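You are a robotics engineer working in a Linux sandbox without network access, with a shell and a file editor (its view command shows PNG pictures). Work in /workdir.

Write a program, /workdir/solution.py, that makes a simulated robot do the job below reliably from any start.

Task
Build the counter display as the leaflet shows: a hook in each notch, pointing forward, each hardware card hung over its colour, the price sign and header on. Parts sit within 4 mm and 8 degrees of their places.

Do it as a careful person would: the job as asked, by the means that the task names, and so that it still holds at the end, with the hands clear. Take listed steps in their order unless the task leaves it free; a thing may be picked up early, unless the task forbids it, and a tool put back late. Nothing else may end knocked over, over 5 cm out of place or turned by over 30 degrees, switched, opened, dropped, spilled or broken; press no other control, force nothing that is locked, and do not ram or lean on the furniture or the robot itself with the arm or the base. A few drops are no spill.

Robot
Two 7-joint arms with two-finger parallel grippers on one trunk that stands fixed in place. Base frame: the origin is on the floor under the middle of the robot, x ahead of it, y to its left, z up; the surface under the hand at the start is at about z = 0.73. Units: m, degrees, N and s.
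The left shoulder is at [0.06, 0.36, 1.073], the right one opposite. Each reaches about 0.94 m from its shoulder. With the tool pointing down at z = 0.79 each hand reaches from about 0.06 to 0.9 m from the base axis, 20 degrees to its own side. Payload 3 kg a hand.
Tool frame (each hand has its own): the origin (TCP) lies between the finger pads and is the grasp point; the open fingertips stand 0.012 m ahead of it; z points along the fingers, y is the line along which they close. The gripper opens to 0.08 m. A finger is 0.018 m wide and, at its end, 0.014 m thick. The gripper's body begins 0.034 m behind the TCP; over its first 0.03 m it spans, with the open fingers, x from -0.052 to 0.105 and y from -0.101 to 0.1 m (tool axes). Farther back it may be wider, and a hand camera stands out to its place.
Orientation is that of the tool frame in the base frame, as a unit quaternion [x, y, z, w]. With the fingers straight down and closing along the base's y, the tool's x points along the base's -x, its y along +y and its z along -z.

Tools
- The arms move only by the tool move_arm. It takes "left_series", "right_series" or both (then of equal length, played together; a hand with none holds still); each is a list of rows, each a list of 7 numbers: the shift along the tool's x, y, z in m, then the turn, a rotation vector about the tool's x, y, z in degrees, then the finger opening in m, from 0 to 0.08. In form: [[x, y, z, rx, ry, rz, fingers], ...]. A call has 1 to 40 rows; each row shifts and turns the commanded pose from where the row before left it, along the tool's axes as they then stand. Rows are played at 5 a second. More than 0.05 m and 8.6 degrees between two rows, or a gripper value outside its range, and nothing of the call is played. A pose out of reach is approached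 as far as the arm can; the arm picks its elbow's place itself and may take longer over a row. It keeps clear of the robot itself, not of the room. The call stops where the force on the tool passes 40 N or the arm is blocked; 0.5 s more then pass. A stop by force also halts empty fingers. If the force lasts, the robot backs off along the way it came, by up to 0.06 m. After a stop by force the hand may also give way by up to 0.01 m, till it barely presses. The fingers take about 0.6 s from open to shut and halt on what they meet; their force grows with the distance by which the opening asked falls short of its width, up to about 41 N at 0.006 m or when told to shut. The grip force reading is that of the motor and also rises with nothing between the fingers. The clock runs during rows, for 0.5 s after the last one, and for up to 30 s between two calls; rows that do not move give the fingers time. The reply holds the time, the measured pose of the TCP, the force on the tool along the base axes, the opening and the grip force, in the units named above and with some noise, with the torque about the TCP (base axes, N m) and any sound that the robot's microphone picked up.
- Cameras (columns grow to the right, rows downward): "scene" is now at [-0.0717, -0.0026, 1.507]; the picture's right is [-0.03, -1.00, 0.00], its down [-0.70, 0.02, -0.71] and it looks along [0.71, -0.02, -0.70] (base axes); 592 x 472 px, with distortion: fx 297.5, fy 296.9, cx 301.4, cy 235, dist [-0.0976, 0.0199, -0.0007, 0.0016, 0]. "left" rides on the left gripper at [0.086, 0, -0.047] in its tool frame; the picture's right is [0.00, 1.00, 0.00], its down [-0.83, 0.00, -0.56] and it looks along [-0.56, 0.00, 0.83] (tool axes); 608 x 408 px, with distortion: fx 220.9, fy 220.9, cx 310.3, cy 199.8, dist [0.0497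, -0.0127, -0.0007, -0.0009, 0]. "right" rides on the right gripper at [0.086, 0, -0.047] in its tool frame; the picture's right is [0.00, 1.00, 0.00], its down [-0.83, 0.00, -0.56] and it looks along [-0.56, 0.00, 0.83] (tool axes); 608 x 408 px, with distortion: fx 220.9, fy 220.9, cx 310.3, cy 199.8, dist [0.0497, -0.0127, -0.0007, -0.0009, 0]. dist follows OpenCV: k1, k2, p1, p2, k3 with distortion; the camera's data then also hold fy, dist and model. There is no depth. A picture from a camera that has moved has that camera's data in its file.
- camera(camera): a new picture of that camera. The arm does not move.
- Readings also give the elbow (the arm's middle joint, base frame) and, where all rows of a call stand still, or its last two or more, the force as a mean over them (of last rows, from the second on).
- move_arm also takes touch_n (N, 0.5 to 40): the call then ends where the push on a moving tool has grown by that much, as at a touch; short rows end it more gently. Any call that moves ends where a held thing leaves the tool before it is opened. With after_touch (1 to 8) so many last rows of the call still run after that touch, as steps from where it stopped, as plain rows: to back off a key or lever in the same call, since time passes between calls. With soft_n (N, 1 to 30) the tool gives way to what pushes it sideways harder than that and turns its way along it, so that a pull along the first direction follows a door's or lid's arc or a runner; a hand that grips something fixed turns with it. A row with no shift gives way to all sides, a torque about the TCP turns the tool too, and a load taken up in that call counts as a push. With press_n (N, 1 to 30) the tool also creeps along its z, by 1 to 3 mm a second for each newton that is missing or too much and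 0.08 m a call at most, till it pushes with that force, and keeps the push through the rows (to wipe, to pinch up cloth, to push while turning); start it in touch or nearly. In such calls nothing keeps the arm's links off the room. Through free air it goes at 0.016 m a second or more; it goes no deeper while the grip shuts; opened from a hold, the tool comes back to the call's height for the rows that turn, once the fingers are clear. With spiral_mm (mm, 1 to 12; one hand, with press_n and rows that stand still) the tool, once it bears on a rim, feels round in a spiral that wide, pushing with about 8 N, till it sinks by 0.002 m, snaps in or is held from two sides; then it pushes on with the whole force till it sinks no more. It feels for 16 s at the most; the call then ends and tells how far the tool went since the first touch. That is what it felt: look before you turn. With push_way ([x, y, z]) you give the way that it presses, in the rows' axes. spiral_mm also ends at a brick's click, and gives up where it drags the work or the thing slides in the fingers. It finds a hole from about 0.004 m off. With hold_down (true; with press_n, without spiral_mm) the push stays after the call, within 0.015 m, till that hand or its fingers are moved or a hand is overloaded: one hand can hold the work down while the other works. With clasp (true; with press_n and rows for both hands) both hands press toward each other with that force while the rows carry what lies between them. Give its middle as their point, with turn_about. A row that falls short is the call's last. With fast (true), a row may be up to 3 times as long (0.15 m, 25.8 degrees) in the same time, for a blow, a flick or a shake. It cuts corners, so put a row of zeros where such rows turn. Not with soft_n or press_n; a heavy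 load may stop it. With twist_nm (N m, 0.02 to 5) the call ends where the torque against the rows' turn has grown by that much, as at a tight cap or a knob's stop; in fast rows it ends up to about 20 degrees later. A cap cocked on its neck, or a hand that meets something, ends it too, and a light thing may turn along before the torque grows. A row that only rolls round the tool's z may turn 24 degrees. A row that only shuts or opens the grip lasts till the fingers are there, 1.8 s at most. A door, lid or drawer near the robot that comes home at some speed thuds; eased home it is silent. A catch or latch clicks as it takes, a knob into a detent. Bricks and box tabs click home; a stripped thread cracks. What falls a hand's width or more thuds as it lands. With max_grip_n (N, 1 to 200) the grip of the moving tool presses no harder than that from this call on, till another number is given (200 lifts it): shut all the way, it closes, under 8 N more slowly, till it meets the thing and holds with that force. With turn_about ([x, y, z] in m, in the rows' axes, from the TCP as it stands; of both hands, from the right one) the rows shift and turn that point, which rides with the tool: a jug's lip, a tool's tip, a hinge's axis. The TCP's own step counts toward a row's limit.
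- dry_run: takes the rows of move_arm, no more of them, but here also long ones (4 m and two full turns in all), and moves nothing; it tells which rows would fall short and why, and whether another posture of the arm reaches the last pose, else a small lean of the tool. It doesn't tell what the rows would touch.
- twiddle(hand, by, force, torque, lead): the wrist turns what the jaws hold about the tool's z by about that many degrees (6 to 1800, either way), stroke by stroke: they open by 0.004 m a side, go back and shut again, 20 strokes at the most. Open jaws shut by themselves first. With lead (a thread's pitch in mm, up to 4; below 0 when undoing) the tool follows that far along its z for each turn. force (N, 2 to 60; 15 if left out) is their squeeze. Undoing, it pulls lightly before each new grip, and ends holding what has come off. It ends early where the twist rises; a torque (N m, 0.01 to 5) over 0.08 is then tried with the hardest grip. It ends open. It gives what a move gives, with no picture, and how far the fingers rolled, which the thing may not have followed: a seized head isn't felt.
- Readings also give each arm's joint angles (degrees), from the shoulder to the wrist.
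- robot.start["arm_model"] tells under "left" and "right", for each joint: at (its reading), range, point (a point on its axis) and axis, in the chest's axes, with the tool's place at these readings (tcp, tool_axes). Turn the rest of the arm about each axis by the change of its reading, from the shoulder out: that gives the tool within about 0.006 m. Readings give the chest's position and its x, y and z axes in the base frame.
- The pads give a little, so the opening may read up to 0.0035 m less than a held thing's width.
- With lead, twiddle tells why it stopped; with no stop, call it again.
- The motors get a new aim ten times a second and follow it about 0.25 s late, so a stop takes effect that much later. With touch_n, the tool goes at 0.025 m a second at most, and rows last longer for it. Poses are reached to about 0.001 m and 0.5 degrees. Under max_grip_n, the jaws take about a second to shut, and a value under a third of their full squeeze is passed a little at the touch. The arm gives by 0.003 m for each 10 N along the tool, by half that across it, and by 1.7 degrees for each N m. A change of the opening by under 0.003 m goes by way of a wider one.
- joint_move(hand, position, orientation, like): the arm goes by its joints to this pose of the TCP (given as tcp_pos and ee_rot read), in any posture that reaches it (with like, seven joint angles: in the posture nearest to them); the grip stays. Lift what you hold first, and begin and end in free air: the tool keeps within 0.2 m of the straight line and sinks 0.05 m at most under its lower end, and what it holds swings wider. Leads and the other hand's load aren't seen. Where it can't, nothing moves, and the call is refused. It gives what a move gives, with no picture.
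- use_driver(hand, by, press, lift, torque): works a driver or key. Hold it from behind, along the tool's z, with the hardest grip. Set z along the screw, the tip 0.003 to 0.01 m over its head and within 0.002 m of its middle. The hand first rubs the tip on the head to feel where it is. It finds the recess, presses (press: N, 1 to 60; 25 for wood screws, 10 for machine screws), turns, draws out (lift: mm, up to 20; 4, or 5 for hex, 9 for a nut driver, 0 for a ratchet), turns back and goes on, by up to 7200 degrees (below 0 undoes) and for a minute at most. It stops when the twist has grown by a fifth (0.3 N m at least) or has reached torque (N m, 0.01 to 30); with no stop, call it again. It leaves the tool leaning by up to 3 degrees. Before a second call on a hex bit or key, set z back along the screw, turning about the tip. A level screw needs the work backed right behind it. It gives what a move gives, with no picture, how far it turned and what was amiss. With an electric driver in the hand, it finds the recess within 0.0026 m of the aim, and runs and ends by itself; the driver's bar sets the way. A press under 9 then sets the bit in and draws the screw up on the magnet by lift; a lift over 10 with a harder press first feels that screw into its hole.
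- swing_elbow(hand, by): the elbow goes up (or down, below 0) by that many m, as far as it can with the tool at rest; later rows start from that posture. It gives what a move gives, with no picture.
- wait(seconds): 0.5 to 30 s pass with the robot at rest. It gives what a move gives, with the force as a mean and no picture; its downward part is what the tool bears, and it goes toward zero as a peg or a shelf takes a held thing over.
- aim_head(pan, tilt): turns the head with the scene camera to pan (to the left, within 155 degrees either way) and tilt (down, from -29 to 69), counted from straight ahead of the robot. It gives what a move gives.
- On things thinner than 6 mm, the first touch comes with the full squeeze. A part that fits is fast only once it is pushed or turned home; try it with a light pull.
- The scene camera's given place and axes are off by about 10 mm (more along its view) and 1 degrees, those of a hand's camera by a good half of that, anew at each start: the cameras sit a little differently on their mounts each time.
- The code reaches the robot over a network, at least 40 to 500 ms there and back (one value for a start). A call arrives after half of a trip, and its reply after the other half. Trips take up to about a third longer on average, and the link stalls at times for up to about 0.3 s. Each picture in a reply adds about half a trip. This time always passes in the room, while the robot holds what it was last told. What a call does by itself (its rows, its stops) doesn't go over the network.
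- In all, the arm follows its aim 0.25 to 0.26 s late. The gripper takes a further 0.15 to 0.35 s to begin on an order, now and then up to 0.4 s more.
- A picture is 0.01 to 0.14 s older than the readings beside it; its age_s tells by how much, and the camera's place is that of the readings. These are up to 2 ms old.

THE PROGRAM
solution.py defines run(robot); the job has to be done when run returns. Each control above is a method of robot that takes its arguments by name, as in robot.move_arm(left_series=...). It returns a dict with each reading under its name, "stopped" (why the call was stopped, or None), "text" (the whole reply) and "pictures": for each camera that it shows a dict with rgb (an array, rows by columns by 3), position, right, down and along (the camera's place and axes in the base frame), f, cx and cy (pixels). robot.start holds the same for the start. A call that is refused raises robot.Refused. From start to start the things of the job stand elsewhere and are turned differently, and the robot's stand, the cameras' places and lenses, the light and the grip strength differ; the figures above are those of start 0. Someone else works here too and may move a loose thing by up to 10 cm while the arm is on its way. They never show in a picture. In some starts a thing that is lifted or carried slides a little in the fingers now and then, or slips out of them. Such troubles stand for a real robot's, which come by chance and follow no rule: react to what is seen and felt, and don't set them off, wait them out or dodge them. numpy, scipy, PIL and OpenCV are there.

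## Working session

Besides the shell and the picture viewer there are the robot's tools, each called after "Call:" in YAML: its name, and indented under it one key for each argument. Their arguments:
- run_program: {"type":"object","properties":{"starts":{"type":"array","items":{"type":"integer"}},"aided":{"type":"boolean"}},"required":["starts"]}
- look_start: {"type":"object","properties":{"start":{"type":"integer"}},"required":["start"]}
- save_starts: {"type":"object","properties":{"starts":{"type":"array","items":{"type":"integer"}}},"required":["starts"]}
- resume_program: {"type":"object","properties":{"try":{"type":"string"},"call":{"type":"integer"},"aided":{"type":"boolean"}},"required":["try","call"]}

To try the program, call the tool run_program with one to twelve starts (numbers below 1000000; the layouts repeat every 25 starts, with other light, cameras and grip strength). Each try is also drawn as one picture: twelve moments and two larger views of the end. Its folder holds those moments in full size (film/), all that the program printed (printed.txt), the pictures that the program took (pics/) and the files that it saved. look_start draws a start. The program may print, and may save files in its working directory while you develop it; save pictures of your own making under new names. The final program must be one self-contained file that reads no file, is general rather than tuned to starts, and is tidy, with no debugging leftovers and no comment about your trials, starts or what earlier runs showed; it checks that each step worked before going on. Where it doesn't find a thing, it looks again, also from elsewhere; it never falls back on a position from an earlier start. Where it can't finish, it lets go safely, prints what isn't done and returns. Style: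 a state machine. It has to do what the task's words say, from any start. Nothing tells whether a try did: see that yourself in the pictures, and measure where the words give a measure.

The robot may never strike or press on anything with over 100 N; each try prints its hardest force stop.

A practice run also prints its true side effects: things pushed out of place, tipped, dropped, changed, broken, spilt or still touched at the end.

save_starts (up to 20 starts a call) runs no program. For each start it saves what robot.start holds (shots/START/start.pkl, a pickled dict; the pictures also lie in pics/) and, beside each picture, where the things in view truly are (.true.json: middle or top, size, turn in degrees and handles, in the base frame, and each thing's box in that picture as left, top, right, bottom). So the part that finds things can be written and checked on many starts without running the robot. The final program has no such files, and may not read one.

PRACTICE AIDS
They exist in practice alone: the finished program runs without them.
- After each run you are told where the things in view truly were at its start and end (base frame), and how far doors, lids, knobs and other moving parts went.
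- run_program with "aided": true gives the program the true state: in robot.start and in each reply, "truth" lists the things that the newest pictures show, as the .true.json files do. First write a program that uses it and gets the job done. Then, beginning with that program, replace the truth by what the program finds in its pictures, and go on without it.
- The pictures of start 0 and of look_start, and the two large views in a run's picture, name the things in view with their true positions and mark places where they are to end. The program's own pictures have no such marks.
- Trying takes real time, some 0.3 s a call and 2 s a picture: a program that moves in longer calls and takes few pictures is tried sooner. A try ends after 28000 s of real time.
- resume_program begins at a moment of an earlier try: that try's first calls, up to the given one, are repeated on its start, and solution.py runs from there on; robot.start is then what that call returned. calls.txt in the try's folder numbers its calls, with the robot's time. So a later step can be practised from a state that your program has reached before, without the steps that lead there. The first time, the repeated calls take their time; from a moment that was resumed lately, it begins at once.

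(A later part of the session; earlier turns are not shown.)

```bash
cd /workdir; cat src/f_z_find.py
```

```text
# ---------------------------------------------------------------- finding the plinth and the parts

def find_patches(view, level):
    """The board's pose and the pixels of the plinth's colour patches, if three or more of them are in view."""
    costs = view.costs.reshape(len(Paint), *view.rgb.shape[:2])
    blobs = []
    for colour, y in PATCHES.items():
        mask = (costs[colour] == costs.min(0)) & (costs[colour] < -16)
        _, _, stats, centres = cv2.connectedComponentsWithStats(np.uint8(mask))
        for area, centre in zip(stats[1:, 4], centres[1:]):
            if area >= 6:
                spot, right, down = view.on_level(centre + np.eye(3, 2, -1), level)
                if 3e-4 < area * np.linalg.norm(np.cross(right - spot, down - spot)) < 1.8e-3:
                    blobs.append((colour, np.array([PATCH_X, y, PLINTH_TOP + 1]) / 1000, spot, centre))
    best = None
    for (first, home, spot, _), (second, other_home, other_spot, _) in itertools.combinations(blobs, 2):
        if first is second:
            continue
        row = (other_spot - spot) / (other_home - home)[1]
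        if abs(np.linalg.norm(row) - 1) > 0.2 or angle(row, Y) > 45:
            continue
        found = {}
        for colour, own_home, own_spot, centre in blobs:
            miss = np.linalg.norm(spot + row * (own_home - home)[1] - own_spot)
            if miss < found.get(colour, (0.008,))[0]:
                found[colour] = (miss, own_home, centre)
        merit = len(found) - 30 * sum(miss for miss, _, _ in found.values())
        if len(found) >= 3 and (best is None or merit > best[0]):
            board = frame((spot + other_spot) / 2, Z, np.cross(row, Z)) @ pose(-(home + other_home) / 2)
            best = (merit, board, [(own_home, centre) for _, own_home, centre in found.values()])
    return best and best[1:]


def align_patches(board, sightings):
    """Fit the board's pose and the lenses to the middles of the patches; sightings: (view, point, pixel)."""
    lenses = list(dict.fromkeys(view.lens for view, _, _ in sightings))
    corrections = [lens.correction for lens in lenses]
    spreads = np.concatenate([spread_of(50, (0.001, 0.001, 5))] + [spread_of(12, 1)] * len(lenses))

    def misses(state):
        changes = twist((state * spreads).reshape(-1, 6))
        for lens, correction, change in zip(lenses, corrections, changes[1:]):
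            lens.correction = correction @ change
        return np.concatenate([view.project(apply(board @ changes[0], point))[0] - pixel
                               for view, point, pixel in sightings] + [0.3 * state])

    state = least_squares(misses, np.zeros(len(spreads)), loss="soft_l1", f_scale=0.5).x
    misses(state)
    return board @ twist((state * spreads)[:6])


class Sight:
    """What a view shows where a part is not: the cost of each pixel's colour, and the distance behind it."""

    def __init__(self, view, others):
        self.view = view
        depth, paints = view.render(others + view.blockers)
        height, width = view.rgb.shape[:2]
        kernel, pixels = np.ones((3, 3)), np.arange(height * width)
        self.depth, *paints = [a.repeat(2, 0).repeat(2, 1)[:height, :width].ravel()
                               for a in (depth + 0.006, paints, cv2.erode(paints, kernel), cv2.dilate(paints, kernel))]
        self.costs = np.min([np.where(paint == Paint.ANY, view.least_costs + 12, view.costs[paint, pixels])
                             for paint in paints], axis=0).astype(np.int16)

    def gains(self, local, paints):
        """How much better these paints explain the pixels at points in the camera's frame, and which are in sight."""
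        u, v, inside = self.view.lens.project(*local)
        pixels = np.where(inside, np.int32(v + 0.5) * self.view.lens.width + np.int32(u + 0.5), 0)
        return (self.costs[pixels] - self.view.costs[paints, pixels]) / np.float32(16), \
            inside & ((local ** 2).sum(0) < self.depth[pixels] ** 2)

    def exposed(self, shape, T):
        """Indices of the skin points that the shape turns to the camera and does not hide itself."""
        eye = apply(inv(T), self.view.eye)
        facing = np.flatnonzero(((eye - shape.skin) * shape.normals).sum(1) > 0)
        facing = facing[self.view.project(apply(T, shape.skin[facing]))[1]]
        return facing[~shape.opaque.grown(-1e-4).hide(shape.skin[facing], eye)] if len(shape.opaque) > 1 else facing

    def score(self, shape, poses, exposed, most):
        """For each pose, the gain summed over the pixels that the shape covers, and their number."""
        which = exposed[:most]
        points, normals = np.float32(shape.skin[which]), np.float32(shape.normals[which])
        relative = np.float32(inv(self.view.camera) @ poses)
        local = (relative[:, :3, :3] @ points.T + relative[:, :3, 3:]).transpose(1, 0, 2)
        gains, seen = self.gains(local, shape.paints[which])
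        facing = np.maximum(inv(relative)[:, :3, 3] @ normals.T - (normals * points).sum(1), 0)
        areas = seen * facing / np.maximum(local[2], 0.04) ** 3
        size = shape.area * self.view.lens.focus.prod() * len(exposed) / max(len(which), 1)
        return (areas * gains).sum(1) * size, areas.sum(1) * size


class Finder:
    """Searches some views for one part: by its colours first, then by its edges."""

    def __init__(self, world, part, views):
        self.world, self.part, self.shape = world, part, part.shape
        self.others, self.obstacles = world.drawn(part), world.obstacles(part, world.leaflet)
        self.sights = [Sight(view, self.others) for view in views]
        self.random = np.random.default_rng(len(views))
        self.paint = np.bincount(self.shape.paints)[1:].argmax() + 1
        self.core = self.shape.skin[self.shape.paints == self.paint]

    def best_sights(self, T, count=5):
        """The sights that show most of the part at this pose, each with the skin points that it may show."""
        sights = [(sight, sight.exposed(self.shape, T)) for sight in self.sights]
        areas = np.array([sight.score(self.shape, T[None], exposed, 100)[1][0] for sight, exposed in sights])
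        return [sights[k] for k in np.argsort(-areas)[:count] if areas[k] > 0]

    def loosely(self, T, mm, along_itself=0.0):
        """A guess whose ends may be off by about so many mm, and that may slide by a share of its size."""
        size = 1000 * (self.shape.high - self.shape.low)
        radii = np.sqrt((size ** 2).sum() - size ** 2) / 2
        return Guess(self.shape, T, spread_of(mm + along_itself * size, np.minimum(np.degrees(1.5 * mm / radii), 15)),
                     T @ pose(self.core.mean(0)))

    def rate(self, poses, sights, most):
        """The gain at each pose, less a toll for sinking into the ground."""
        gain, area = np.sum([sight.score(self.shape, poses, exposed, most) for sight, exposed in sights], axis=0)
        return gain - 500 * area.mean() * np.maximum(self.world.sunk(self.shape, poses) - 0.001, 0)

    def climb(self, guess, sights, rounds):
        """Raise the gain by sampling round the guess, ever more closely."""
        middle, scatter = np.zeros(6), np.eye(6)
        for stage in range(rounds):
            trials = middle + self.random.standard_normal((120, 6)) @ np.linalg.cholesky(scatter).T
            trials[0] = middle
            poses = guess.changed(trials * guess.spread)
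            best = trials[np.argsort(-self.rate(poses, sights, 60 + 40 * stage))[:14]]
            steps, middle = best - middle, best.mean(0)
            scatter = 0.15 * scatter + 0.5 * np.cov(best.T) + 0.3 * steps.T @ steps / len(best) + 1e-4 * np.eye(6)
        return guess.changed(middle * guess.spread)

    def gain(self, T, sights):
        return np.sum([sight.score(self.shape, T[None], sight.exposed(self.shape, T), 2000) for sight, _ in sights],
                      axis=0)[:, 0]

    def seeds(self, count):
        """Rough poses from all over the table, the likeliest first."""
        step = 0.005
        low, high = np.array([-0.23, -0.62, -0.008]), np.array([0.28, 0.62, 0.03 + np.ptp(self.shape.corners, axis=0).max()])
        high[2] = min(high[2], 0.22)
        size = np.int32((high - low) / step)
        cells = apply(self.world.board, low + step * np.indices(size).reshape(3, -1).T).astype(np.float32)
        total, weight = np.zeros(len(cells), np.float32), np.full(len(cells), 8, np.float32)
        for sight in self.sights:
            local = np.ascontiguousarray(apply(np.float32(inv(sight.view.camera)), cells).T)
            gains, seen = sight.gains(local, self.paint)
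            nearness = seen / np.maximum(local[2], 0.2) ** 2
            total += gains * nearness
            weight += nearness
        field = np.where(self.world.leaflet.solid.distance(cells) > 0.02, total / weight, 0)
        hot = np.flatnonzero(field > max(0.8, 0.3 * field.max()))
        hot = hot[self.obstacles.distance(cells[hot]) > -0.001]
        if not len(hot):
            return []
        trials, rests = 40000, np.array(self.part.kind.rests)
        leans = self.random.standard_normal((trials, 3)) * (1, 1, 0) * self.random.choice((0, 0, 0.15, 0.6), (trials, 1))
        R = Rotation.from_rotvec(leans) * Rotation.from_rotvec(self.random.uniform(0, 2 * np.pi, (trials, 1)) * Z)
        poses = np.tile(np.eye(4), (trials, 1, 1))
        poses[:, :3, :3] = R.as_matrix() @ rests[self.random.integers(len(rests), size=trials), :3, :3]
        poses[:, :3, 3] = (cells[self.random.choice(hot, trials)]
                           - np.einsum("nij,nj->ni", poses[:, :3, :3], self.random.choice(self.core, trials)))
        poses[:, 2, 3] += np.maximum(self.world.sunk(self.shape, poses), 0)
        on_board = np.float32(inv(self.world.board) @ poses)
        points = on_board[:, :3, :3] @ np.float32(self.core[:40].T) + on_board[:, :3, 3:]
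        index = np.int32((points - np.float32(low[:, None])) / step + 0.5).transpose(1, 0, 2)
        inside = ((index >= 0) & (index < size[:, None, None])).all(0)
        merit = np.where(inside, field[np.ravel_multi_index(index, size, mode="clip")], -2).mean(1)
        merit -= 0.5 * np.linalg.norm(leans, axis=1) + 40 * np.maximum(points[:, 2].min(1) - 0.02, 0)
        middles = poses[:, :3, :3] @ self.core.mean(0) + poses[:, :3, 3]
        seeds = []
        while len(seeds) < count and merit.max() > 0:
            best = merit.argmax()
            seeds.append(poses[best])
            merit[np.linalg.norm(middles - middles[best], axis=1) < 0.025] = -np.inf
        return seeds

    def variants(self, T):
        """Other poses in which the part might look much the same."""
        centre, size = self.core.mean(0), np.ptp(self.core, axis=0)
        found = [T]
        for R in Rotation.create_group("O").as_matrix():
            other = T @ pose(centre, R) @ pose(-centre)
            if (np.abs(np.abs(R) @ size - size).max() < 0.01
                    and all(gap(other @ twin, known)[1] > 1 for known in found for twin in self.part.kind.twins)):
                found.append(other)
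        return found[1:]

    def polish(self, guess, sights):
        adjust([guess], [sight.view for sight, _ in sights], self.others)
        guess.gain, guess.area = self.gain(guess.pose, sights)
        guess.merit = guess.gain + 12 * (guess.edge_support - 0.15 * guess.edge_length)
        guess.merit += guess.area * (0.3 * guess.pose[2, 2] - 300 * max(self.world.sunk(self.shape, guess.pose[None])[0] - 0.003, 0))
        return guess

    def supported(self, T, within):
        return abs(self.shape.solid.gaps(T[None], self.obstacles, 0.05)[0]) < within

    def trust(self, guess):
        """Above 0 for a fit that may be believed, above 1 for one beyond doubt."""
        if not guess.area or not self.supported(guess.pose, 0.006):
            return -1.0
        share = (guess.edge_support - 10) / max(guess.edge_length, 1)
        return min(guess.gain / guess.area - 0.5, (share - (0.27 if self.part.colour else 0.36)) / 0.16)

    def spun(self, T, sights, count):
        """The best of all the ways in which a hook may lie with its saddle at the same spot."""
        turns = np.array([turn(Z, degrees) for degrees in range(0, 360, 4)])
        pitches = np.array([turn(axis, degrees) for axis, degrees in ((Y, 0), (Y, 12), (Y, -12), (Y, 26), (X, 25), (X, -25))])
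        R = (turns[:, None, None] @ pitches[:, None] @ HOOK.rests).reshape(-1, 4, 4)[:, :3, :3]
        centre = self.core.mean(0)
        poses = np.tile(np.eye(4), (len(R), 1, 1))
        poses[:, :3, :3], poses[:, :3, 3] = R, apply(T, centre) - R @ centre
        poses[:, 2, 3] += np.clip(self.world.sunk(self.shape, poses), -0.004, 0.004)
        gain = self.rate(poses, [(sight, np.arange(len(self.shape.skin))) for sight, _ in sights], 250)
        found = []
        for T in poses[np.argsort(-gain)[:200]]:
            if len(found) < count and all(gap(T, other)[1] > 20 for other in found):
                found.append(T)
        return found

    def straightened(self, T):
        """The pose turned about its middle till the part lies level."""
        up = max((rest[2, :3] for twin in self.part.kind.twins for rest in self.part.kind.rests @ twin), key=T[2, :3].dot)
        middle = apply(T, self.core.mean(0))
        return pose(middle, Rotation.align_vectors([Z], [T[:3, :3] @ up])[0].as_matrix()) @ pose(-middle) @ T

    def lowered(self, T):
        """The pose moved up or down a little, to where the part would come to rest."""
        poses = np.array([moved(T, Z * rise) for rise in np.arange(-0.016, 0.008, 0.001)])
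        gaps = self.shape.solid.gaps(poses, self.obstacles, 0.001)
        return poses[(gaps > min(gaps.max(), 0) - 5e-4).argmax()]

    def improve(self, best, starts, sights):
        return max([best] + [self.polish(self.loosely(T, 4), sights) for T in starts], key=lambda guess: guess.merit)

    def fit(self, T, sights):
        """The best fit near a pose, with the part turned in any way."""
        best, fits = self.polish(self.loosely(T, 4), sights), []
        for T in [T] + (self.spun(T, sights, 8) if self.part.kind is HOOK else self.variants(T)):
            own = [(sight, sight.exposed(self.shape, T)) for sight, _ in sights]
            T = self.climb(self.loosely(T, 2, 0.01), own, 5)
            fits.append((self.rate(T[None], own, 2000)[0], T))
        fits.sort(key=lambda fit: -fit[0])
        best = self.improve(best, [T for _, T in fits[:4]], sights)
        best = self.improve(best, [self.lowered(self.straightened(T)) for T in (best.pose, *[T for _, T in fits[:2]])], sights)
        for hop in range(20):
            if hop >= 3 and self.trust(best) > 1.3 or hop >= 6 and self.trust(best) < -0.5:
                break
            start = self.loosely(best.pose, 2 + hop % 3 * 1.5, 0.01)
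            T = start.changed(start.spread * self.random.standard_normal(6))
            best = self.improve(best, [self.lowered(T) if hop % 2 else T], sights)
        rivals = sorted((T for T in self.variants(best.pose) if self.supported(T, 0.008)), key=lambda T: -self.gain(T, sights)[0])
        return self.levelled(self.improve(best, rivals[:3], sights), sights)

    def levelled(self, guess, sights):
        """The fit with the part set straight on the ground, unless the edges speak against that."""
        T = self.straightened(guess.pose)
        depth = self.world.sunk(self.shape, T[None])[0]
        if gap(T, guess.pose)[1] > 12 or abs(depth) > 0.005:
            return guess
        level = Guess(self.shape, moved(T, Z * depth), spread_of((3, 3, 0.4), (0.1, 0.1, 5)))
        return level if self.polish(level, sights).edge_support > 0.95 * guess.edge_support else guess

    def search(self, seeds):
        """The most trustworthy fit that can be reached from any of the seeds, if there is one."""
        rough = []
        for T in seeds:
            sights = self.best_sights(T)
            if sights:
                T = self.spun(T, sights, 1)[0] if self.part.kind is HOOK else T
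                T = self.climb(self.loosely(T, 4, 0.06), [(sight, sight.exposed(self.shape, T)) for sight, _ in sights], 8)
                guess = self.polish(self.loosely(T, 4), sights)
                if guess.gain > 0 and self.supported(guess.pose, 0.012):
                    rough.append((guess.merit / guess.area, guess.pose, sights))
        fits = []
        for _, T, sights in sorted(rough, key=lambda found: -found[0])[:4]:
            fits.append(self.fit(T, sights))
            if self.trust(fits[-1]) > 1:
                break
        return max((guess for guess in fits if self.trust(guess) > 0), key=self.trust, default=None)

    def leaflet(self):
        """The leaflet leans back on the table behind the board."""
        feet = np.array([self.world.board @ shift(x, y, -0.004) @ turn(Z, degrees) for degrees in range(-12, 13, 4)
                         for x in np.arange(0.19, 0.3, 0.01) for y in np.arange(-0.2, 0.21, 0.015)])
        lean = turn(Y, LEAFLET_LEAN)
        sights = self.best_sights(feet[len(feet) // 2] @ lean, 10)
        gains = sum(sight.score(LEAFLET, feet @ lean, exposed, 300)[0] for sight, exposed in sights).reshape(7, -1)
        guesses = [Guess(LEAFLET, foot @ lean, spread_of((10, 10, 1), (0.1, 0.5, 3)), foot)
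                   for foot in feet.reshape(7, -1, 4, 4)[range(7), gains.argmax(1)]]
        for guess in guesses:
            adjust([guess], [sight.view for sight, _ in sights], self.others, (12, 10, 8, 6, 4, 3, 2, 1.5))
        return max(guesses, key=lambda guess: guess.edge_support)
```

```bash
cd /workdir; cat src/g_arm.py src/h_plan.py
```

```text
# ---------------------------------------------------------------- moving the arms

class Rig:
    """The robot with its latest readings."""

    def __init__(self, robot, world):
        self.robot, self.world, self.readings = robot, world, robot.start
        self.arms = [Arm(self, "left"), Arm(self, "right")]
        self.arms[0].other, self.arms[1].other = self.arms[::-1]

    def ask(self, control, **arguments):
        """Run one control and tell why it stopped early, if it did."""
        try:
            self.readings = getattr(self.robot, control)(**arguments)
        except self.robot.Refused as refusal:
            raise Trouble(f"{control} was refused: {refusal}") from None
        return self.readings["stopped"]


class Arm:
    """One arm. `aim` is the commanded pose; `grip` is the tool's pose in the frame of the held part."""

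    def __init__(self, rig, side):
        self.rig, self.world, self.side, self.other = rig, rig.world, side, None
        start = rig.readings
        self.chain = Chain(start["arm_model"][side], pose(start["chest position"], np.array(start["chest axes"]).T))
        self.outward = -self.chain.inward * Y
        self.aim, self.opening = self.pose, float(np.clip(self.width, 0, 0.08))
        self.load, self.grip, self.held_width = None, None, 0.0
        parked = frame(self.chain.shoulder + (0.36, 0, -0.02) + 0.12 * self.outward, -Z, -X)
        self.parked = self.chain.solve(parked, self.chain.seeds(parked[None])[0, :1], 100)[0][0]

    def reading(self, name):
        return self.rig.readings[f"{self.side}_{name}"]

    @property
    def pose(self):
        return pose(self.reading("tcp_pos"), Rotation.from_quat(self.reading("ee_rot")).as_matrix())

    @property
    def posture(self):
        return np.radians(self.reading("joint angles"))

    @property
    def width(self):
        return self.reading("grip_width")

    @property
    def force(self):
        return np.array(self.reading("ft_force"))

    def hand(self):
        """The hand and what it holds, in the tool frame."""
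        if self.load is None:
            return hand_boxes(self.width)
        return hand_boxes(self.held_width) + self.load.shape.solid.carried(inv(self.grip))

    def links(self, posture=None):
        centres = self.chain.balls((self.posture if posture is None else posture)[None])[0]
        return Boxes([pose(c) for c in centres], np.outer(self.chain.ball_radii, np.ones(3)) * 0.9)

    def body(self):
        return self.links() + hand_boxes(self.width).carried(self.pose)

    def link_room(self, Q, obstacles):
        centres = self.chain.balls(Q)
        return (obstacles.distance(centres.reshape(-1, 3)).reshape(len(Q), -1) - self.chain.ball_radii).min(1)

    def room(self, Q, obstacles):
        """Least gap between the arm, with its load, and the obstacles in each posture."""
        return np.minimum(self.link_room(Q, obstacles), self.hand().gaps(self.chain.tool(Q), obstacles, 0.04))

    def reach(self, paths, obstacles, start=None):
        """For each path of tool poses, the best postures to follow it with and their cost (infinite if none)."""
        if start is None:
            seeds = self.chain.seeds(paths[:, 0])
            seeds = np.concatenate([seeds, np.tile(self.posture, (len(paths), 1, 1))], 1)
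        else:
            seeds = np.tile(start, (len(paths), 1, 1))
        count = seeds.shape[1]
        Q = np.repeat(seeds.reshape(-1, 1, 7), paths.shape[1], 1)
        cost = np.zeros(len(Q))
        live = np.arange(len(Q))
        for k in range(paths.shape[1]):
            if not len(live):
                break
            before = Q[live, max(k - 1, 0)]
            Q[live, k], good = self.chain.solve(paths[live // count, k], before)
            if k or start is not None:
                good &= np.abs(Q[live, k] - before).max(1) < np.radians(50)
            room = self.link_room(Q[live, k], obstacles)
            cost[live] = np.maximum(cost[live], self.chain.strain(Q[live, k]) + np.maximum(0.03 - room, 0) * 30)
            live = live[good & (room > 0.006)]
        cost = np.where(np.isin(np.arange(len(Q)), live), cost, np.inf) + 0.1 * np.abs(Q[:, 0] - self.posture).max(1)
        best = cost.reshape(-1, count).argmin(1) + count * np.arange(len(paths))
        return Q[best], cost[best]

    def route(self, goal):
        """Postures that lead to the goal with room to spare."""
        obstacles = self.world.obstacles(self.load) + self.other.body()
        ends = np.array([self.posture, goal])
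        end_poses, end_room = self.chain.tool(ends), self.room(ends, obstacles)
        targets, seeds = [], []
        for T, q in zip(end_poses, ends):
            home = unit((self.chain.shoulder - T[:3, 3]) * (1, 1, 0))
            for offset in (0.06 * Z, 0.12 * Z + 0.05 * home, 0.2 * Z + 0.12 * home, 0.03 * Z + 0.12 * home,
                           -0.08 * T[:3, 2], 0.3 * Z + 0.2 * home):
                targets.append(moved(T, offset))
                seeds.append(q)
        vias, good = self.chain.solve(np.array(targets), seeds)
        middle = ends.mean(0) * (1, 0, 1, 0, 1, 1, 1) + np.radians([[0, a, 0, b, 0, 0, 0] for a, b in ((0, 100), (15, 85))])
        nodes = np.vstack([ends, vias[good], middle, self.parked])
        lever = np.array([0.8, 0.8, 0.5, 0.6, 0.3, 0.3, 0.2])

        @functools.cache
        def free(a, b):
            Q = np.linspace(nodes[a], nodes[b], 3 + int(np.abs(nodes[a] - nodes[b]) @ lever / 0.015))
            away = np.linalg.norm(self.chain.tool(Q)[:, None, :3, 3] - end_poses[:, :3, 3], axis=2)
            need = np.minimum((np.minimum(0.7 * end_room, end_room - 0.001) + 0.2 * away).min(1), 0.03)
            return bool((self.room(Q, obstacles) > need).all())

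        lengths = np.abs(nodes[:, None] - nodes) @ lever + 0.3
        routes = [(0, *via, 1) for count in range(4) for via in itertools.permutations(range(2, len(nodes)), count)]
        for route in sorted(routes, key=lambda r: sum(lengths[a, b] for a, b in zip(r, r[1:]))):
            if all(free(a, b) for a, b in zip(route, route[1:])):
                return nodes[list(route[1:])]
        raise Trouble(f"the {self.side} arm finds no free way")

    def travel(self, goal):
        """Go to a posture by the joints, round all that is known to stand in the way."""
        if np.abs(goal - self.posture).max() < np.radians(0.3):
            return
        for posture in self.route(goal):
            self.swing(posture)

    def swing(self, posture):
        """Move straight by the joints; where the robot will not, go by halves and in the end by rows."""
        start = self.posture
        poses = self.chain.tool(np.linspace(start, posture, 9))
        points, target = poses[:, :3, 3], poses[-1]
        bulge = np.linalg.norm(points - np.linspace(points[0], points[-1], 9), axis=1).max()
        try:
            if bulge > 0.15 or points[:, 2].min() < points[[0, -1], 2].min() - 0.035:
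                raise Trouble("the way bends too much for one move")
            stopped = self.rig.ask("joint_move", hand=self.side, position=target[:3, 3].tolist(),
                                   orientation=Rotation.from_matrix(target[:3, :3]).as_quat().tolist(),
                                   like=np.degrees(posture).tolist())
        except Trouble:
            if np.abs(posture - start).max() > np.radians(30):
                self.swing((start + posture) / 2)
                return self.swing(posture)
            stopped = self.glide(*poses[2::2])
        else:
            self.arrive(target, stopped)
        if stopped or gap(self.pose, target)[0] > 0.01:
            raise Trouble(f"the {self.side} arm was stopped on its way: {stopped}")

    def park(self):
        if np.abs(self.parked - self.posture).max() > np.radians(8):
            self.travel(self.parked)

    def arrive(self, target, stopped):
        """Keep track of the commanded pose and of the load after a move."""
        distance, degrees = gap(self.pose, target)
        self.aim = self.pose if stopped or distance > 0.004 or degrees > 2 else target
        if self.load is not None:
            self.load.pose = self.pose @ inv(self.grip)

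    def glide(self, *targets, step=0.02, opening=None, **options):
        """Move the tool in straight lines through the targets; tells why it stopped early, if it did."""
        self.opening = self.opening if opening is None else float(min(opening, 0.08))
        poses = [self.aim]
        for target in targets:
            distance, degrees = gap(poses[-1], target)
            count = int(max(1, np.ceil(distance / step), np.ceil(degrees / 6)))
            poses += [between(poses[-1], target, (k + 1) / count) for k in range(count)]
        for first in range(0, len(poses) - 1, 40):
            stretch = poses[first:first + 41]
            steps = [untwist(inv(a) @ b) for a, b in zip(stretch, stretch[1:])]
            rows = [[*v[:3].tolist(), *np.degrees(v[3:]).tolist(), self.opening] for v in steps]
            stopped = self.rig.ask("move_arm", **{f"{self.side}_series": rows}, **options)
            self.arrive(stretch[-1], stopped)
            if stopped:
                return stopped
        return None

    def settle(self, target, within=0.0003):
        """Take out what is left of the tool's lag behind a pose in free air."""
        for _ in range(3):
            distance, degrees = gap(self.pose, target)
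            if distance < within and degrees < 0.25:
                break
            self.glide(self.aim @ inv(self.pose) @ target)

    def fingers(self, opening, **options):
        self.glide(self.aim, opening=opening, **options)


# ---------------------------------------------------------------- choosing grips and stations

class Site:
    """Where a part is taken from or brought to; `way` lists the offsets by which it leaves that pose."""

    def __init__(self, T, way=(0.05 * Z,), place=None):
        self.pose, self.way, self.place = T, np.array(way, float), place

    def paths(self, grips):
        """Tool poses for each grip: drawn back, at the part, then along its way out."""
        at = self.pose @ grips
        return np.stack([at @ shift(z=-STANDOFF), at] + [moved(at, offset) for offset in self.way], 1)


class Leg:
    """One transfer by one arm: its grip, and its postures at the source and at the destination."""

    def __init__(self, part, arm, grip, fetch, destination, bring, score):
        self.part, self.arm, self.grip = part, arm, grip
        self.fetch, self.destination, self.bring, self.score = fetch, destination, bring, score


def families(grips):
    """A number for each way of facing the part and place along it."""
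    keys = np.c_[np.round(grips.takes[:, :3, :3].reshape(-1, 9) * 20), np.round(grips.points / 0.03)]
    return np.unique(keys + 0.0, axis=0, return_inverse=True)[1].ravel()


def distinct(grips, scores, most):
    """Indices of the best grips, with only one of each family."""
    order = np.argsort(-scores)[:np.isfinite(scores).sum()]
    return order[np.sort(np.unique(families(grips.only(order)), return_index=True)[1])][:most] if len(order) else order


class Planner:
    """Finds a grip that suits both ends of a transfer, if need be with the part set down between."""

    def __init__(self, rig, part, things=None):
        self.rig, self.world, self.part, self.kind = rig, rig.world, part, part.kind
        self.ground, self.things = self.world.ground(), self.world.things(part) if things is None else things
        self.obstacles = self.ground + self.things

    def rate(self, arm, grips, site):
        """How well each grip suits a site, before the arm's postures are known."""
        scores = arm.chain.ease(site.paths(grips.poses)).min(1)
        if site.place:
            scores[~grips.firm] = -np.inf
        live = np.flatnonzero(np.isfinite(scores))
        clear = grips.only(live).gaps(site.pose, self.ground, 0.002) > 0.0007
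        scores[live[~clear]] = -np.inf
        live = live[clear]
        room = grips.only(live).gaps(site.pose, self.things, 0.005)
        for offset, share in itertools.product(site.way, (0.3, 0.65, 1)):
            room = np.minimum(room, grips.only(live).gaps(moved(site.pose, share * offset), self.things, 0.005, 0))
        scores[live] += np.where(room > 0.0007, (room - 0.005) * 100, -np.inf)
        return scores

    def feasible(self, arm, grips, scores, site):
        """Indices of the rated grips that the arm has postures for, and their scores less the cost of these."""
        chosen = distinct(grips, scores, 60)
        if not len(chosen):
            return chosen, np.zeros(0)
        family = families(grips)
        costs = np.full(family.max() + 1, np.inf)
        costs[family[chosen]] = arm.reach(site.paths(grips.poses[chosen]), self.obstacles)[1]
        scores = scores - costs[family]
        return np.flatnonzero(np.isfinite(scores)), scores[np.isfinite(scores)]

    def askew(self):
        """Grips in which the open fingers stand askew to the part, which turns into line as they shut."""
        T, solid, grips = self.part.pose, self.kind.shape.solid, self.kind.grips
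        grips = grips.only(np.abs((T @ grips.poses)[:, 2, 1]) < 0.7)
        grips = grips.only((T @ grips.poses)[:, 2, 2] < 0.1)
        closing = grips.poses[:, :3, 1]
        found = grips.only([])
        for axes, degrees in itertools.product((np.tile(T[2, :3], (len(grips), 1)), unit(np.cross(T[2, :3], closing))),
                                               (-33, -22, -11, 11, 22, 33)):
            turns = twist(np.c_[grips.points, np.radians(degrees) * axes]) @ twist(np.c_[-grips.points, 0 * axes])
            skew = grips.but(takes=turns @ grips.poses, merits=grips.merits - 1 - abs(degrees) / 20, firm=grips.firm & False)
            skew = skew.only(np.isfinite([arm.chain.ease(T @ skew.takes) for arm in self.rig.arms]).any(0))
            skew = skew.only(skew.taking().gaps(T, self.ground, 0.002, 0) > 0)
            for width in np.unique(skew.widths):
                these = skew.only(skew.widths == width)
                for pad in (0, 4):
                    these = these.only(finger_boxes(width - 0.001).only([pad]).gaps(these.takes, solid, 0.001) < -0.001)
                turned = T @ these.takes @ inv(these.poses)
                these = these.only((solid.gaps(turned, self.things, 0.001) > -0.002)
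                                   & (self.world.sunk(self.kind.shape, turned) < 0.007))
                for span in np.arange(width + 0.002, 0.073, 0.004):
                    these = these.but(spans=np.full(len(these), span))
                    clear = hand_boxes(span + 0.003, STANDOFF, 0.004).gaps(these.takes, solid, 0.001) > 0
                    found, these = found + these.only(clear), these.only(~clear)
        return found

    def pinned(self):
        """Whether something lies on the part."""
        gaps = self.part.shape.solid.gaps(np.array([moved(self.part.pose, Z * rise) for rise in np.arange(0, 0.03, 0.002)]),
                                          self.things, 0.001)
        return gaps.min() < min(gaps[0], 0) - 0.0025

    def sources(self, askew=False):
        """For each arm that holds the part or can take it: its grips and their scores."""
        for arm in self.rig.arms:
            if arm.load is self.part:
                return [(arm, arm.grip, np.zeros(1))]
        if self.pinned():
            return []
        grips, site, found = self.askew() if askew else self.kind.grips, Site(self.part.pose), []
        for arm in self.rig.arms:
            good, scores = self.feasible(arm, grips.taking(), self.rate(arm, grips.taking(), site) + grips.merits, site)
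            if len(good):
                found.append((arm, grips.only(good), scores))
        return found

    def endings(self, sites):
        """For each arm and each site, the grips with which it can bring the part there, and their scores."""
        grips, found = self.kind.grips, []
        for arm, site in itertools.product(self.rig.arms, sites):
            good, scores = self.feasible(arm, grips, self.rate(arm, grips, site) + grips.merits, site)
            if len(good):
                found.append((arm, grips.only(good), scores))
        return found

    def direct(self, sources, sites):
        """The best leg from the sources straight to one of the sites."""
        legs = []
        for (arm, grips, scores), site in itertools.product(sources, sites):
            scores = scores + self.rate(arm, grips, site)
            chosen = distinct(grips, scores, 12)
            if len(chosen):
                bring, costs = arm.reach(site.paths(grips.poses[chosen]), self.obstacles)
                legs += [Leg(self.part, arm, grips.only([k]), None, site, postures, scores[k] - cost)
                         for k, postures, cost in zip(chosen, bring, costs) if np.isfinite(cost)]
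        return max(legs, key=lambda leg: leg.score, default=None)

    def spots(self, shunned):
        """Free places on the board to set the part down, and their merits."""
        shape, board = self.kind.shape, self.world.board
        poses = np.array([shift(x, y) @ turn(Z, degrees) for x in np.arange(-0.14, 0.06, 0.02)
                          for y in np.arange(-0.39, 0.4, 0.03) for degrees in range(0, 360, 30)])
        poses = (poses[:, None] @ self.kind.stable).reshape(-1, 4, 4)
        corners = poses[:, :2, :3] @ shape.corners.T + poses[:, :2, 3:]
        poses = board @ poses[(np.abs(corners).max(2) < BOARD.high[:2] - 0.008).all(1)]
        room = Boxes([pose(shape.middle)], [(shape.high - shape.low) / 2]).gaps(poses, self.things + shunned, 0.06)
        middles = poses[:, :3, :3] @ shape.middle + poses[:, :3, 3]
        merits = room * 15 - 1.5 * np.abs(middles[:, 1] - board[1, 3]) - np.linalg.norm(middles - self.part.middle, axis=1)
        return poses[room > 0.012], merits[room > 0.012]

    def by_stop(self, sources, endings, stations=(), later=None, shunned=Boxes()):
        """A leg to a station, or to a spot on the board, from which one of the endings can take the part on.

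        `later` is a planner for things as they will stand by then."""
        later = later or self
        poses, merits = later.spots(self.things + shunned)
        ease = sum(np.max([(arm.chain.ease(poses[:, None] @ grips.poses[best]) + scores[best]
                            - 10 * np.maximum((poses[:, None] @ grips.poses[best])[..., 2, 2] + 0.4, 0)).max(1)
                           for arm, grips, scores in side for best in [distinct(grips, scores, 30)]], axis=0)
                   for side in (sources, endings))
        order = np.argsort(-(merits + ease))[:np.isfinite(ease).sum()]
        order = order[np.unique(np.geomspace(1, len(order), 90).astype(int)) - 1] if len(order) else order
        found = []
        for site, merit in [(site, 1) for site in stations] + [(Site(poses[k], [0.04 * Z]), merits[k]) for k in order]:
            first = self.direct(sources, [site])
            second = first and later.direct(endings, [site])
            if second:
                first.score += second.score + merit
                found.append(first)
            if len(found) >= 6:
                break
        return max(found, key=lambda leg: leg.score, default=None)

    def aside(self, sources, sites, later=None, shunned=Boxes()):
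        """A leg to a spot from which the part can be brought to one of the sites, or at least be taken again."""
        later = later or self
        anyhow = [(arm, self.kind.grips.only(self.kind.grips.firm), self.kind.grips.merits[self.kind.grips.firm])
                  for arm in self.rig.arms]
        endings = later.endings(sites)
        return (endings and self.by_stop(sources, endings, (), later, shunned)) or self.by_stop(sources, anyhow, (), later, shunned)

    def plan(self, sites, stations=()):
        """The next leg on the part's way to one of the sites."""
        sources = self.sources() or self.sources(askew=True)
        leg = sources and self.direct(sources, sites)
        endings = sources and not leg and self.endings(sites)
        if endings:
            leg = self.by_stop(sources, endings, stations) or self.aside(sources, [])
        return leg or None
```

```bash
cd /workdir; cat dev/common.py dev/fake.py dev/t_plan.py dev/exp1.py dev/exp2.py dev/f1.py dev/f2.py dev/data.py dev/viz.py
```

```text
import sys,glob,pickle,re,json,time
def load_src(*names):
    g={}
    for f in sorted(glob.glob('/workdir/src/*.py')):
        if not names or f.split('/')[-1][0] in names:
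            exec(compile(open(f).read(),f,'exec'),g)
    return g
from common import *
import json,numpy as np
G=load_src(); globals().update(G)
np.set_printoptions(precision=3,suppress=True,linewidth=160)
class Fake:
    class Refused(Exception): pass
    def __init__(s,n): s.start=pickle.load(open(f'/workdir/shots/{n}/start.pkl','rb'))
def truth(s):
    out={}
    for c in ['scene','left','right']:
        for t in json.load(open(f'/workdir/shots/{s}/pics/000_{c}.true.json'))['things']: out[t['name'],tuple(t['centre'])]=t
    return list(out.values())
def truth_pose(t):
    n,c,yaw=t['name'],np.array(t['centre']),t['yaw']; T=pose(c)@turn(Z,yaw+90)
    if 'hook' in n:
        if t['tilt']>60: T=pose(c)@turn(Z,yaw+90)@turn(X,90)
        return T@pose(-HOOK.shape.middle*[1,0,1])
    if 'card' in n: return T@turn(Y,-90) if t['tilt']>45 else T
    k={'display post':POST,'price sign':PRICE,'display crossbar':CROSSBAR,'header sign':HEADER}[n]
    return T@pose(-k.shape.middle)
def load_truth(world,tr):
    used=set()
    for t in tr:
        if t['name']=='counter display board': world.board=shift(t['centre'][0],t['centre'][1],0.74)
        for p in world.parts:
            if p not in used and all(w in t['name'] for w in p.name.split()):
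                p.pose=truth_pose(t); used.add(p); break
def lean(T):
    z=T[:3,2]; return 'tilt %.0f az %.0f cam_z %+.2f'%(np.degrees(np.arccos(-z[2])),np.degrees(np.arctan2(z[1],z[0])),T[2,0])
def show(leg):
    if not leg: return 'NONE'
    s='%s w%.0f sc %.2f | '%(leg.arm.side,leg.width*1000,leg.score)+str((leg.grip[:3,3]*1000).round().astype(int))
    if leg.source: s+=' from '+lean(leg.source.pose@leg.grip)+' '+str(np.degrees(leg.fetch[1]).round().astype(int))
    s+=' to '+leg.destination.kind+str(leg.destination.pose[:3,3])+lean(leg.destination.pose@leg.grip)+' '+str(np.degrees(leg.bring[1]).round().astype(int))
    return s+('\n      then '+show(leg.sequel) if leg.sequel else '')
def sites(kind,T,way): return [Site(T@t,way,'place') for t in kind.twins]
from fake import *
import os
def layout(n):
    w=World(); rig=Rig(Fake(n),w); load_truth(w,truth(n)); f='/workdir/dev/lay%d.pkl'%n
    if os.path.exists(f):
        w.board,w.leaflet.pose,ps=pickle.load(open(f,'rb'))
        for p,T in zip(w.parts,ps): p.pose=T
    else: w.leaflet.pose=w.board@shift(0.215,0.03,-0.004)@turn(Y,30)
    return w,rig
if __name__=='__main__':
  for n in map(int,sys.argv[1:]):
    w,rig=layout(n); B=w.board; out=[]; t0=time.time()
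    def do(p,T,way):
        if p.pose is None: out.append(p.name+' unknown'); return
        P=Planner(rig,p); leg=P.plan(sites(p.kind,T,way))
        loc=(apply(inv(B),p.middle)*1000).round().astype(int)
        if not leg:
            src=P.sources(); out.append('%s NONE at %s up %s src %s feas %s'%(p.name,loc,p.pose[2,:3].round(1),[len(s[1]) for s in src],[len(P.feasible(a,g,sc,si)[0]) for a,g,sc,si in src]))
        elif leg.destination.kind!='place': out.append('%s %s'%(p.name,leg.destination.kind))
        p.pose=T
    for p,y in zip(w.of_kind(POST),POST_Y): do(p,B@shift(.085,y/1000,.016),[Z*0.05])
    do(w.of_kind(PRICE)[0],B@shift(.023,0,.016),[Z*0.025])
    do(w.of_kind(CROSSBAR)[0],B@shift(.085,0,.166),[Z*0.06])
    for p,y in zip(w.of_kind(HOOK),NOTCH_Y):
        do(p,B@shift(.085,y/1000,.1653+0.004),[Z*0.025]); p.pose=B@shift(.085,y/1000,.1653)
    for p in w.of_kind(CARD): do(p,B@shift(.056,PATCHES[p.colour]/1000,.135),[-X*0.028,-X*0.038+Z*0.005,-X*0.055+Z*0.005])
    do(w.of_kind(HEADER)[0],B@shift(.085,0,.186),[Z*0.04])
    print(n,'%.0fs'%(time.time()-t0),'; '.join(out),flush=True)
import sys; sys.path.insert(0,'/workdir/dev')
from fake import *
import traceback
class Lab:
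    def __init__(s,robot,n):
        s.robot=robot; s.w=World(); s.rig=Rig(robot,s.w); load_truth(s.w,truth(n)); s.B=s.w.board; s.log=[]; s.t0=time.time()
    def say(s,tag,arm,stop=None):
        r=s.rig.readings; extra=''
        if arm.load is not None: extra=' part '+str((untwist(inv(s.B)@arm.load.pose)*[1000,1000,1000,57.3,57.3,57.3]).round(1))
        snd=[l for l in r['text'].split('\n') if 'sound' in l.lower() or 'heard' in l.lower()]
        print('  %s t=%.0f'%(tag,r['t']),arm.side[0],'F',arm.reading('ft_force'),arm.reading('ft_torque'),'w %.1f'%(arm.width*1000),arm.reading('grasp_force'),'lag',((arm.pose[:3,3]-arm.aim[:3,3])*1000).round(1),extra,(stop or '')[:60],snd or '',flush=True)
    def snap(s,arm,tag):
        r=s.robot.camera(camera=arm.side)
        s.log.append(dict(hand=arm.side,tag=tag,pic=r['pictures'][arm.side],truth=r.get('truth'),r={k:v for k,v in s.rig.readings.items() if k not in('pictures','truth','arm_model')},
            poses=[(p.name,None if p.pose is None else p.pose.copy()) for p in s.w.parts]))
        pickle.dump(s.log,open('log.pkl','wb')); print('  snap',len(s.log)-1,tag)
        return r.get('truth')
    def refresh(s,p,tr):
        c=[t for t in tr or [] if all(w in t['name'] for w in p.name.split())]
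        if not c: print('  not in view'); return 0
        t=min(c,key=lambda t:np.linalg.norm(np.array(t['centre'])-p.middle)); T=truth_pose(t)
        T=min((T@k for k in p.kind.twins),key=lambda T:gap(T,p.pose)[1]); d=gap(T,p.pose); print('  truth',t['centre'],t['yaw'],t['tilt'],'off %.1f mm %.1f'%(d[0]*1000,d[1]))
        if d[0]>0.0015 or d[1]>2: p.pose=T
        return d[0]
    def take(s,p,leg):
        a=leg.arm; a.other.park(); a.fingers(leg.width+2*FINGER_SPARE+0.02); a.travel(leg.fetch[0]); 
        if s.refresh(p,s.snap(a,p.name+' standoff'))>0.006: return False
        at=p.pose@leg.grip
        a.glide(at@shift(z=-0.018),opening=leg.width+2*FINGER_SPARE); a.settle(at@shift(z=-0.018)); s.snap(a,p.name+' near')
        s.say('at',a,a.glide(a.aim@shift(z=0.018),step=0.003,touch_n=6)); a.settle(at)
        a.fingers(0); s.say('shut',a); a.load,a.grip,a.held_width=p,inv(p.pose)@a.pose,leg.width
        s.say('lift',a,a.glide(moved(a.aim,Z*0.05),step=0.008)); s.refresh_only(p,s.snap(a,p.name+' held')); return True
    def refresh_only(s,p,tr):
        T=p.pose.copy(); s.refresh(p,tr); p.pose=T
    def put(s,p,leg,beyond=0.0,press=0,probe=()):
        a=leg.arm; site=leg.destination; at=site.pose@a.grip
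        a.travel(leg.bring[-1]); a.settle(moved(at,site.way[-1])); s.say('above',a); s.refresh_only(p,s.snap(a,p.name+' above'))
        pts=[moved(at,o) for o in site.way[-2::-1]]+[moved(at,-Z*beyond)]
        st=a.glide(*[a.aim@inv(a.pose)@T for T in pts],step=0.002,touch_n=5); s.say('in',a,st)
        if press:
            st=a.glide(moved(a.aim,-Z*0.003),step=0.001); s.say('press',a,st)
            st=a.glide(a.aim,a.aim,a.aim,a.aim,a.aim,press_n=press,push_way=(a.aim[:3,:3].T@-Z).tolist()); s.say('press_n',a,st)
            a.aim=a.pose
        if probe:
            s.say('up',a,a.glide(moved(a.pose,Z*0.003),step=0.001)); mid=a.aim
            for d in probe:
                for sg in (1,-1):
                    s.say('probe',a,a.glide(moved(mid,sg*d*0.003),moved(mid,sg*d*0.003),moved(mid,sg*d*0.003),step=0.001))
                a.glide(mid)
            s.say('down',a,a.glide(moved(a.aim,-Z*0.006),step=0.001,touch_n=6))
        s.rig.ask('wait',seconds=0.6); s.say('rest',a); s.snap(a,p.name+' in')
        a.fingers(leg.width+2*FINGER_SPARE); a.load=None; s.say('open',a)
        s.say('back',a,a.glide(a.aim@shift(z=-STANDOFF),step=0.01)); s.refresh_only(p,s.snap(a,p.name+' done'))
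    def do(s,p,T,way,**kw):
        for _ in range(4):
            leg=Planner(s.rig,p).plan(sites(p.kind,T,way)); print(p.name,show(leg),'real %.0f'%(time.time()-s.t0))
            if not leg or leg.sequel: return False
            try:
                if not s.take(p,leg): continue
                if leg.destination.kind=='place': s.put(p,leg,**kw); return True
                s.put(p,leg,0.002)
            except Trouble as e:
                print('TROUBLE',e); raise
def run(robot):
    n=int(re.search(r'start(\d+)',__import__('os').getcwd()).group(1))%25
    L=Lab(robot,n); w=L.w; B=L.B
    for a in L.rig.arms: a.park()
    posts=w.of_kind(POST)
    for p,y in zip(posts,POST_Y): L.do(p,B@shift(.0855,y/1000,.016),[Z*0.05],beyond=0.018,press=15,probe=(X,Y))
    z=np.mean([p.pose[2,3] for p in posts])-0.74; print('post floor',z)
    L.do(w.of_kind(PRICE)[0],B@shift(.0233,0,.016),[Z*0.025],beyond=0.015,press=10,probe=(X,))
    bar=w.of_kind(CROSSBAR)[0]
    if not L.do(bar,B@shift(.0855,0,z+.146),[Z*0.06],beyond=0.006,press=10): return
    z=bar.pose[2,3]-0.74; print('bar',z)
    if z>0.17: return
    for p,y in zip(w.of_kind(HOOK),NOTCH_Y):
        if L.do(p,B@shift(.0855,y/1000,z+0.006),[Z*0.025],beyond=0.012): p.pose=B@shift(.0855,y/1000,z-0.002)
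    for p in w.of_kind(CARD): L.do(p,B@shift(.056,PATCHES[p.colour]/1000,z+0.0015-.032),[-X*0.028,-X*0.038+Z*0.005,-X*0.055+Z*0.005])
    L.do(w.of_kind(HEADER)[0],B@shift(.0855,0,z+.02),[Z*0.04],beyond=0.01,press=10)
    for a in L.rig.arms: a.park()
import sys; sys.path.insert(0,'/workdir/dev')
from fake import *
SURVEY=[((-250,400,310),(-90,380,0),X),((-30,330,300),(20,100,0),-Y),((110,400,330),(110,380,0),-X),((90,130,330),(70,100,0),-X),((-150,80,330),(-120,80,0),-X),
        ((-170,200,300),(50,150,0),X),((-50,20,300),(0,220,0),Y)]
CLOSE=[((30,130,170),(55,20,16),-Y),((30,20,190),(55,20,16),-X),((-20,-40,160),(55,40,16),unit((1,1,0)))]
def tool_for(arm,B,mount,eye,target,down):
    m=np.array([1,arm.outward[1],1]); eye=apply(B,np.array(eye)*m/1000); target=apply(B,np.array(target)*m/1000)
    for pull in np.arange(0,0.2,0.02):
        e=eye+pull*unit((arm.chain.shoulder-eye)*(1,1,0))
        T=frame(e,target-e,np.cross(down*m,target-e))@inv(mount)
        obs=arm.world.obstacles()+arm.other.body()
        Q,c=arm.reach(T[None,None],obs)
        if np.isfinite(c[0]) and c[0]<2 and arm.room(Q[0],obs)[0]>0.02: return Q[0,0],pull,c[0]
    return None,None,None
def mount_of(robot,arm):
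    return inv(arm.pose)@View(robot.start['pictures'][arm.side],Lens()).given
def run(robot):
    n=int(re.search(r'start(\d+)',__import__('os').getcwd()).group(1))%25
    w=World(); rig=Rig(robot,w); load_truth(w,truth(n)); log=[]
    mounts={a:mount_of(robot,a) for a in rig.arms}
    def snap(h,tag):
        r=robot.camera(camera=h)
        log.append(dict(hand=h,tag=tag,pic=r['pictures'][h],truth=r.get('truth'),r={k:v for k,v in rig.readings.items() if k not in('pictures','truth','arm_model')}))
    for a in rig.arms: a.park()
    snap('scene','scene')
    for tag,views in (('high',SURVEY),('close',CLOSE)):
        for a in rig.arms:
            for v in views:
                q,pull,c=tool_for(a,w.board,mounts[a],*v)
                if q is None: print('skip',a.side,v); continue
                try: a.travel(q)
                except Trouble as e: print(e); continue
                snap(a.side,tag)
            a.park()
    pickle.dump(log,open('log.pkl','wb')); print(len(log),rig.readings['t'])
if __name__=='__main__':
  for n in (0,1,2):
    R=Fake(n); w=World(); rig=Rig(R,w); load_truth(w,truth(n)); print(w.board[:3,3])
    ms={a:mount_of(R,a) for a in rig.arms}
    for a in rig.arms:
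        a.other.body=lambda:Boxes()
        for v in SURVEY+CLOSE:
            q,pull,c=tool_for(a,w.board,ms[a],*v); print(a.side,v[0],None if q is None else (np.degrees(q).round(),round(pull,2),round(c,2)))
from data import *
U=np.array([1000]*3+[57.3]*3)
def calibrate(n):
    tw,V,lenses=load_set(n); w=World(); B=tw.board; sc=V[0]; V=V[1:]
    sc.weigh_colours(Boxes()); f=find_patches(sc,0.757)
    s='scene %s'%(None if not f else (len(f[1]),(untwist(inv(B)@f[0])*U)[[0,1,5]].round()),)
    w.board=f[0] if f else B; obs=[]; cnt=''
    for v in V:
        v.weigh_colours(w.drawn()); f=find_patches(v,0.757); cnt+=str(len(f[1]) if f else 0)
        if f: obs+=[(v,p,c) for p,c in f[1]]
    w.board=align_patches(w.board,obs); s+=' %s BA %s'%(cnt,(untwist(inv(B)@w.board)*U)[[0,1,2,5]].round(1))
    g=Guess(PLINTH,w.board,spread_of(5,(0.01,0.01,1))); adjust([g],V,Boxes(),lenses=[lenses['left'],lenses['right']]); w.board=g.pose
    s+=' edges %s sup %.2f'%((untwist(inv(B)@w.board)*U)[[0,1,2,5]].round(1),g.edge_support/g.edge_length)
    for v in V: v.weigh_colours(w.drawn())
    return tw,w,V,lenses,s
if __name__=='__main__':
    out={}
    for n in NUMS:
        t=time.time(); tw,w,V,lenses,s=calibrate(n); print(n,s,'%.1fs'%(time.time()-t),flush=True); out[n]=(w.board,{h:l.correction for h,l in lenses.items()})
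    pickle.dump(out,open('/workdir/dev/cal.pkl','wb'))
from data import *
U=np.array([1000]*3+[57.3]*3)
CAL=pickle.load(open('/workdir/dev/cal.pkl','rb'))
def ready(n,high=True):
    tw,V,lenses=load_set(n); w=World(); w.board,cs=CAL[n]
    for h,c in cs.items(): lenses[h].correction=c
    V=[v for v in V[1:] if v.tag=='high' or not high]
    for v in V: v.weigh_colours(w.drawn())
    return tw,w,V
def overlay2(view,items,scale=2,crop=None,col=(255,0,255)):
    im=cv2.resize(view.rgb[...,::-1],None,fx=scale,fy=scale,interpolation=cv2.INTER_CUBIC); im=(255*(im/255.)**0.75).astype(np.uint8); allp=[]
    for sh,T in items:
        k=view.seen_edges(sh,T,Boxes())
        if not len(k): continue
        uv=(view.project(view.edges(sh,T,k)[0])[0]+0.5)*scale-0.5; allp.append(uv)
        for u,v in uv: cv2.circle(im,(int(round(u*16)),int(round(v*16))),14,col,-1,cv2.LINE_AA,4)
    if crop:
        c=allp[0].mean(0) if allp else np.array(im.shape[1::-1])/2
        im=cv2.getRectSubPix(im,crop,(round(c[0])-0.5,round(c[1])-0.5))
    return im
if __name__=='__main__':
  ims=[]
  for n in NUMS:
    tw,w,V=ready(n); t=time.time()
    F=Finder(w,w.leaflet,V); T=w.board@shift(0.23,0.04,-0.01)@turn(Y,15)
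    s=F.best_sights(T,6); T=F.climb(Guess(LEAFLET,T,spread_of((25,50,0.1),(0.1,4,8)),T),s,8)
    g=Guess(LEAFLET,T,spread_of((5,5,3),(0.1,2,2)),T); adjust([g],[x.view for x,_ in s],F.others,(6,4,3,2,1.5))
    print(n,(untwist(inv(w.board)@T)*U).round(1),(untwist(inv(w.board)@g.pose)*U).round(1),'%.2f'%(g.edge_support/g.edge_length),'%.1fs'%(time.time()-t),flush=True)
    if len(ims)<9: ims+=[overlay2(V[k],[(LEAFLET,g.pose)],1) for k in (1,3,8)]
  mont(ims,3,'/workdir/v/a.png')
from fake import *
from viz import *
import os
SETS=sorted(glob.glob('/workdir/runs/00[89]_start*'),key=lambda p:int(p.split('start')[1]))
def run_of(n): return [p for p in glob.glob('/workdir/runs/*_start%d'%n) if os.path.exists(p+'/log.pkl')][0] if isinstance(n,int) else '/workdir/runs/'+n
def tool_of(l,h): return pose(l['r'][h+'_tcp_pos'],Rotation.from_quat(l['r'][h+'_ee_rot']).as_matrix())
def load_set(n):
    L=pickle.load(open(run_of(n)+'/log.pkl','rb')); lenses={}; V=[]
    for l in L:
        h=l['hand']
        if h not in lenses: lenses[h]=Lens(l['pic'])
        v=View(l['pic'],lenses[h],Boxes() if h=='scene' else finger_boxes(l['r'][h+'_grip_width']).carried(tool_of(l,h))); v.tag=l['tag']; v.hand=h; v.log=l; V.append(v)
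    k=int(run_of(n).split('start')[1])%25
    w=World(); load_truth(w,truth(k)); return w,V,lenses
NUMS=[int(p.split('start')[1]) for p in SETS]
import cv2,numpy as np
def overlay(view,items,scale=3,crop=None,rot=True,blockers=None,Boxes=None):
    im=cv2.resize(view.rgb[...,::-1],None,fx=scale,fy=scale,interpolation=cv2.INTER_CUBIC)
    im=(255*(im/255.)**0.75).astype(np.uint8)
    allp=[]
    for sh,T in items:
        p,t=view.seen_edges(sh,T,blockers if blockers is not None else type(view.blockers)())
        if not len(p): continue
        uv=(view.project(p)[0]+0.5)*scale-0.5; allp.append(uv)
        for u,v in uv: cv2.circle(im,(int(round(u*16)),int(round(v*16))),14,(255,0,255),-1,cv2.LINE_AA,4)
    if crop is not None:
        if isinstance(crop,tuple) and len(crop)==3:
            c=(view.project(np.array([crop[0]],float))[0][0]+0.5)*scale; w,h=crop[1:]
        else:
            w,h=crop; c=np.concatenate(allp).mean(0) if allp else np.array(im.shape[1::-1])/2
        im=cv2.getRectSubPix(im,(w,h),(float(round(c[0]))-0.5*(1-w%2),float(round(c[1]))-0.5*(1-h%2)))
    return np.ascontiguousarray(im[::-1,::-1]) if rot else im
def mont(ims,cols,out):
    H=max(i.shape[0] for i in ims);W=max(i.shape[1] for i in ims)
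    ims=[np.pad(i,((0,H-i.shape[0]+2),(0,W-i.shape[1]+2),(0,0))) for i in ims]
    while len(ims)%cols: ims.append(np.zeros_like(ims[0]))
    cv2.imwrite(out,np.vstack([np.hstack(ims[i:i+cols]) for i in range(0,len(ims),cols)]))
def ortho(view,x,y,z,res=0.0005):
    xs=np.arange(x[1],x[0],-res);ys=np.arange(y[1],y[0],-res)
    P=np.stack([*np.meshgrid(xs,ys,indexing='ij'),np.full((len(xs),len(ys)),z)],-1)
    uv,ok=view.project(P)
    return cv2.remap(view.rgb[...,::-1].copy(),uv.astype(np.float32),None,cv2.INTER_CUBIC)*ok[...,None].astype(np.uint8)
```

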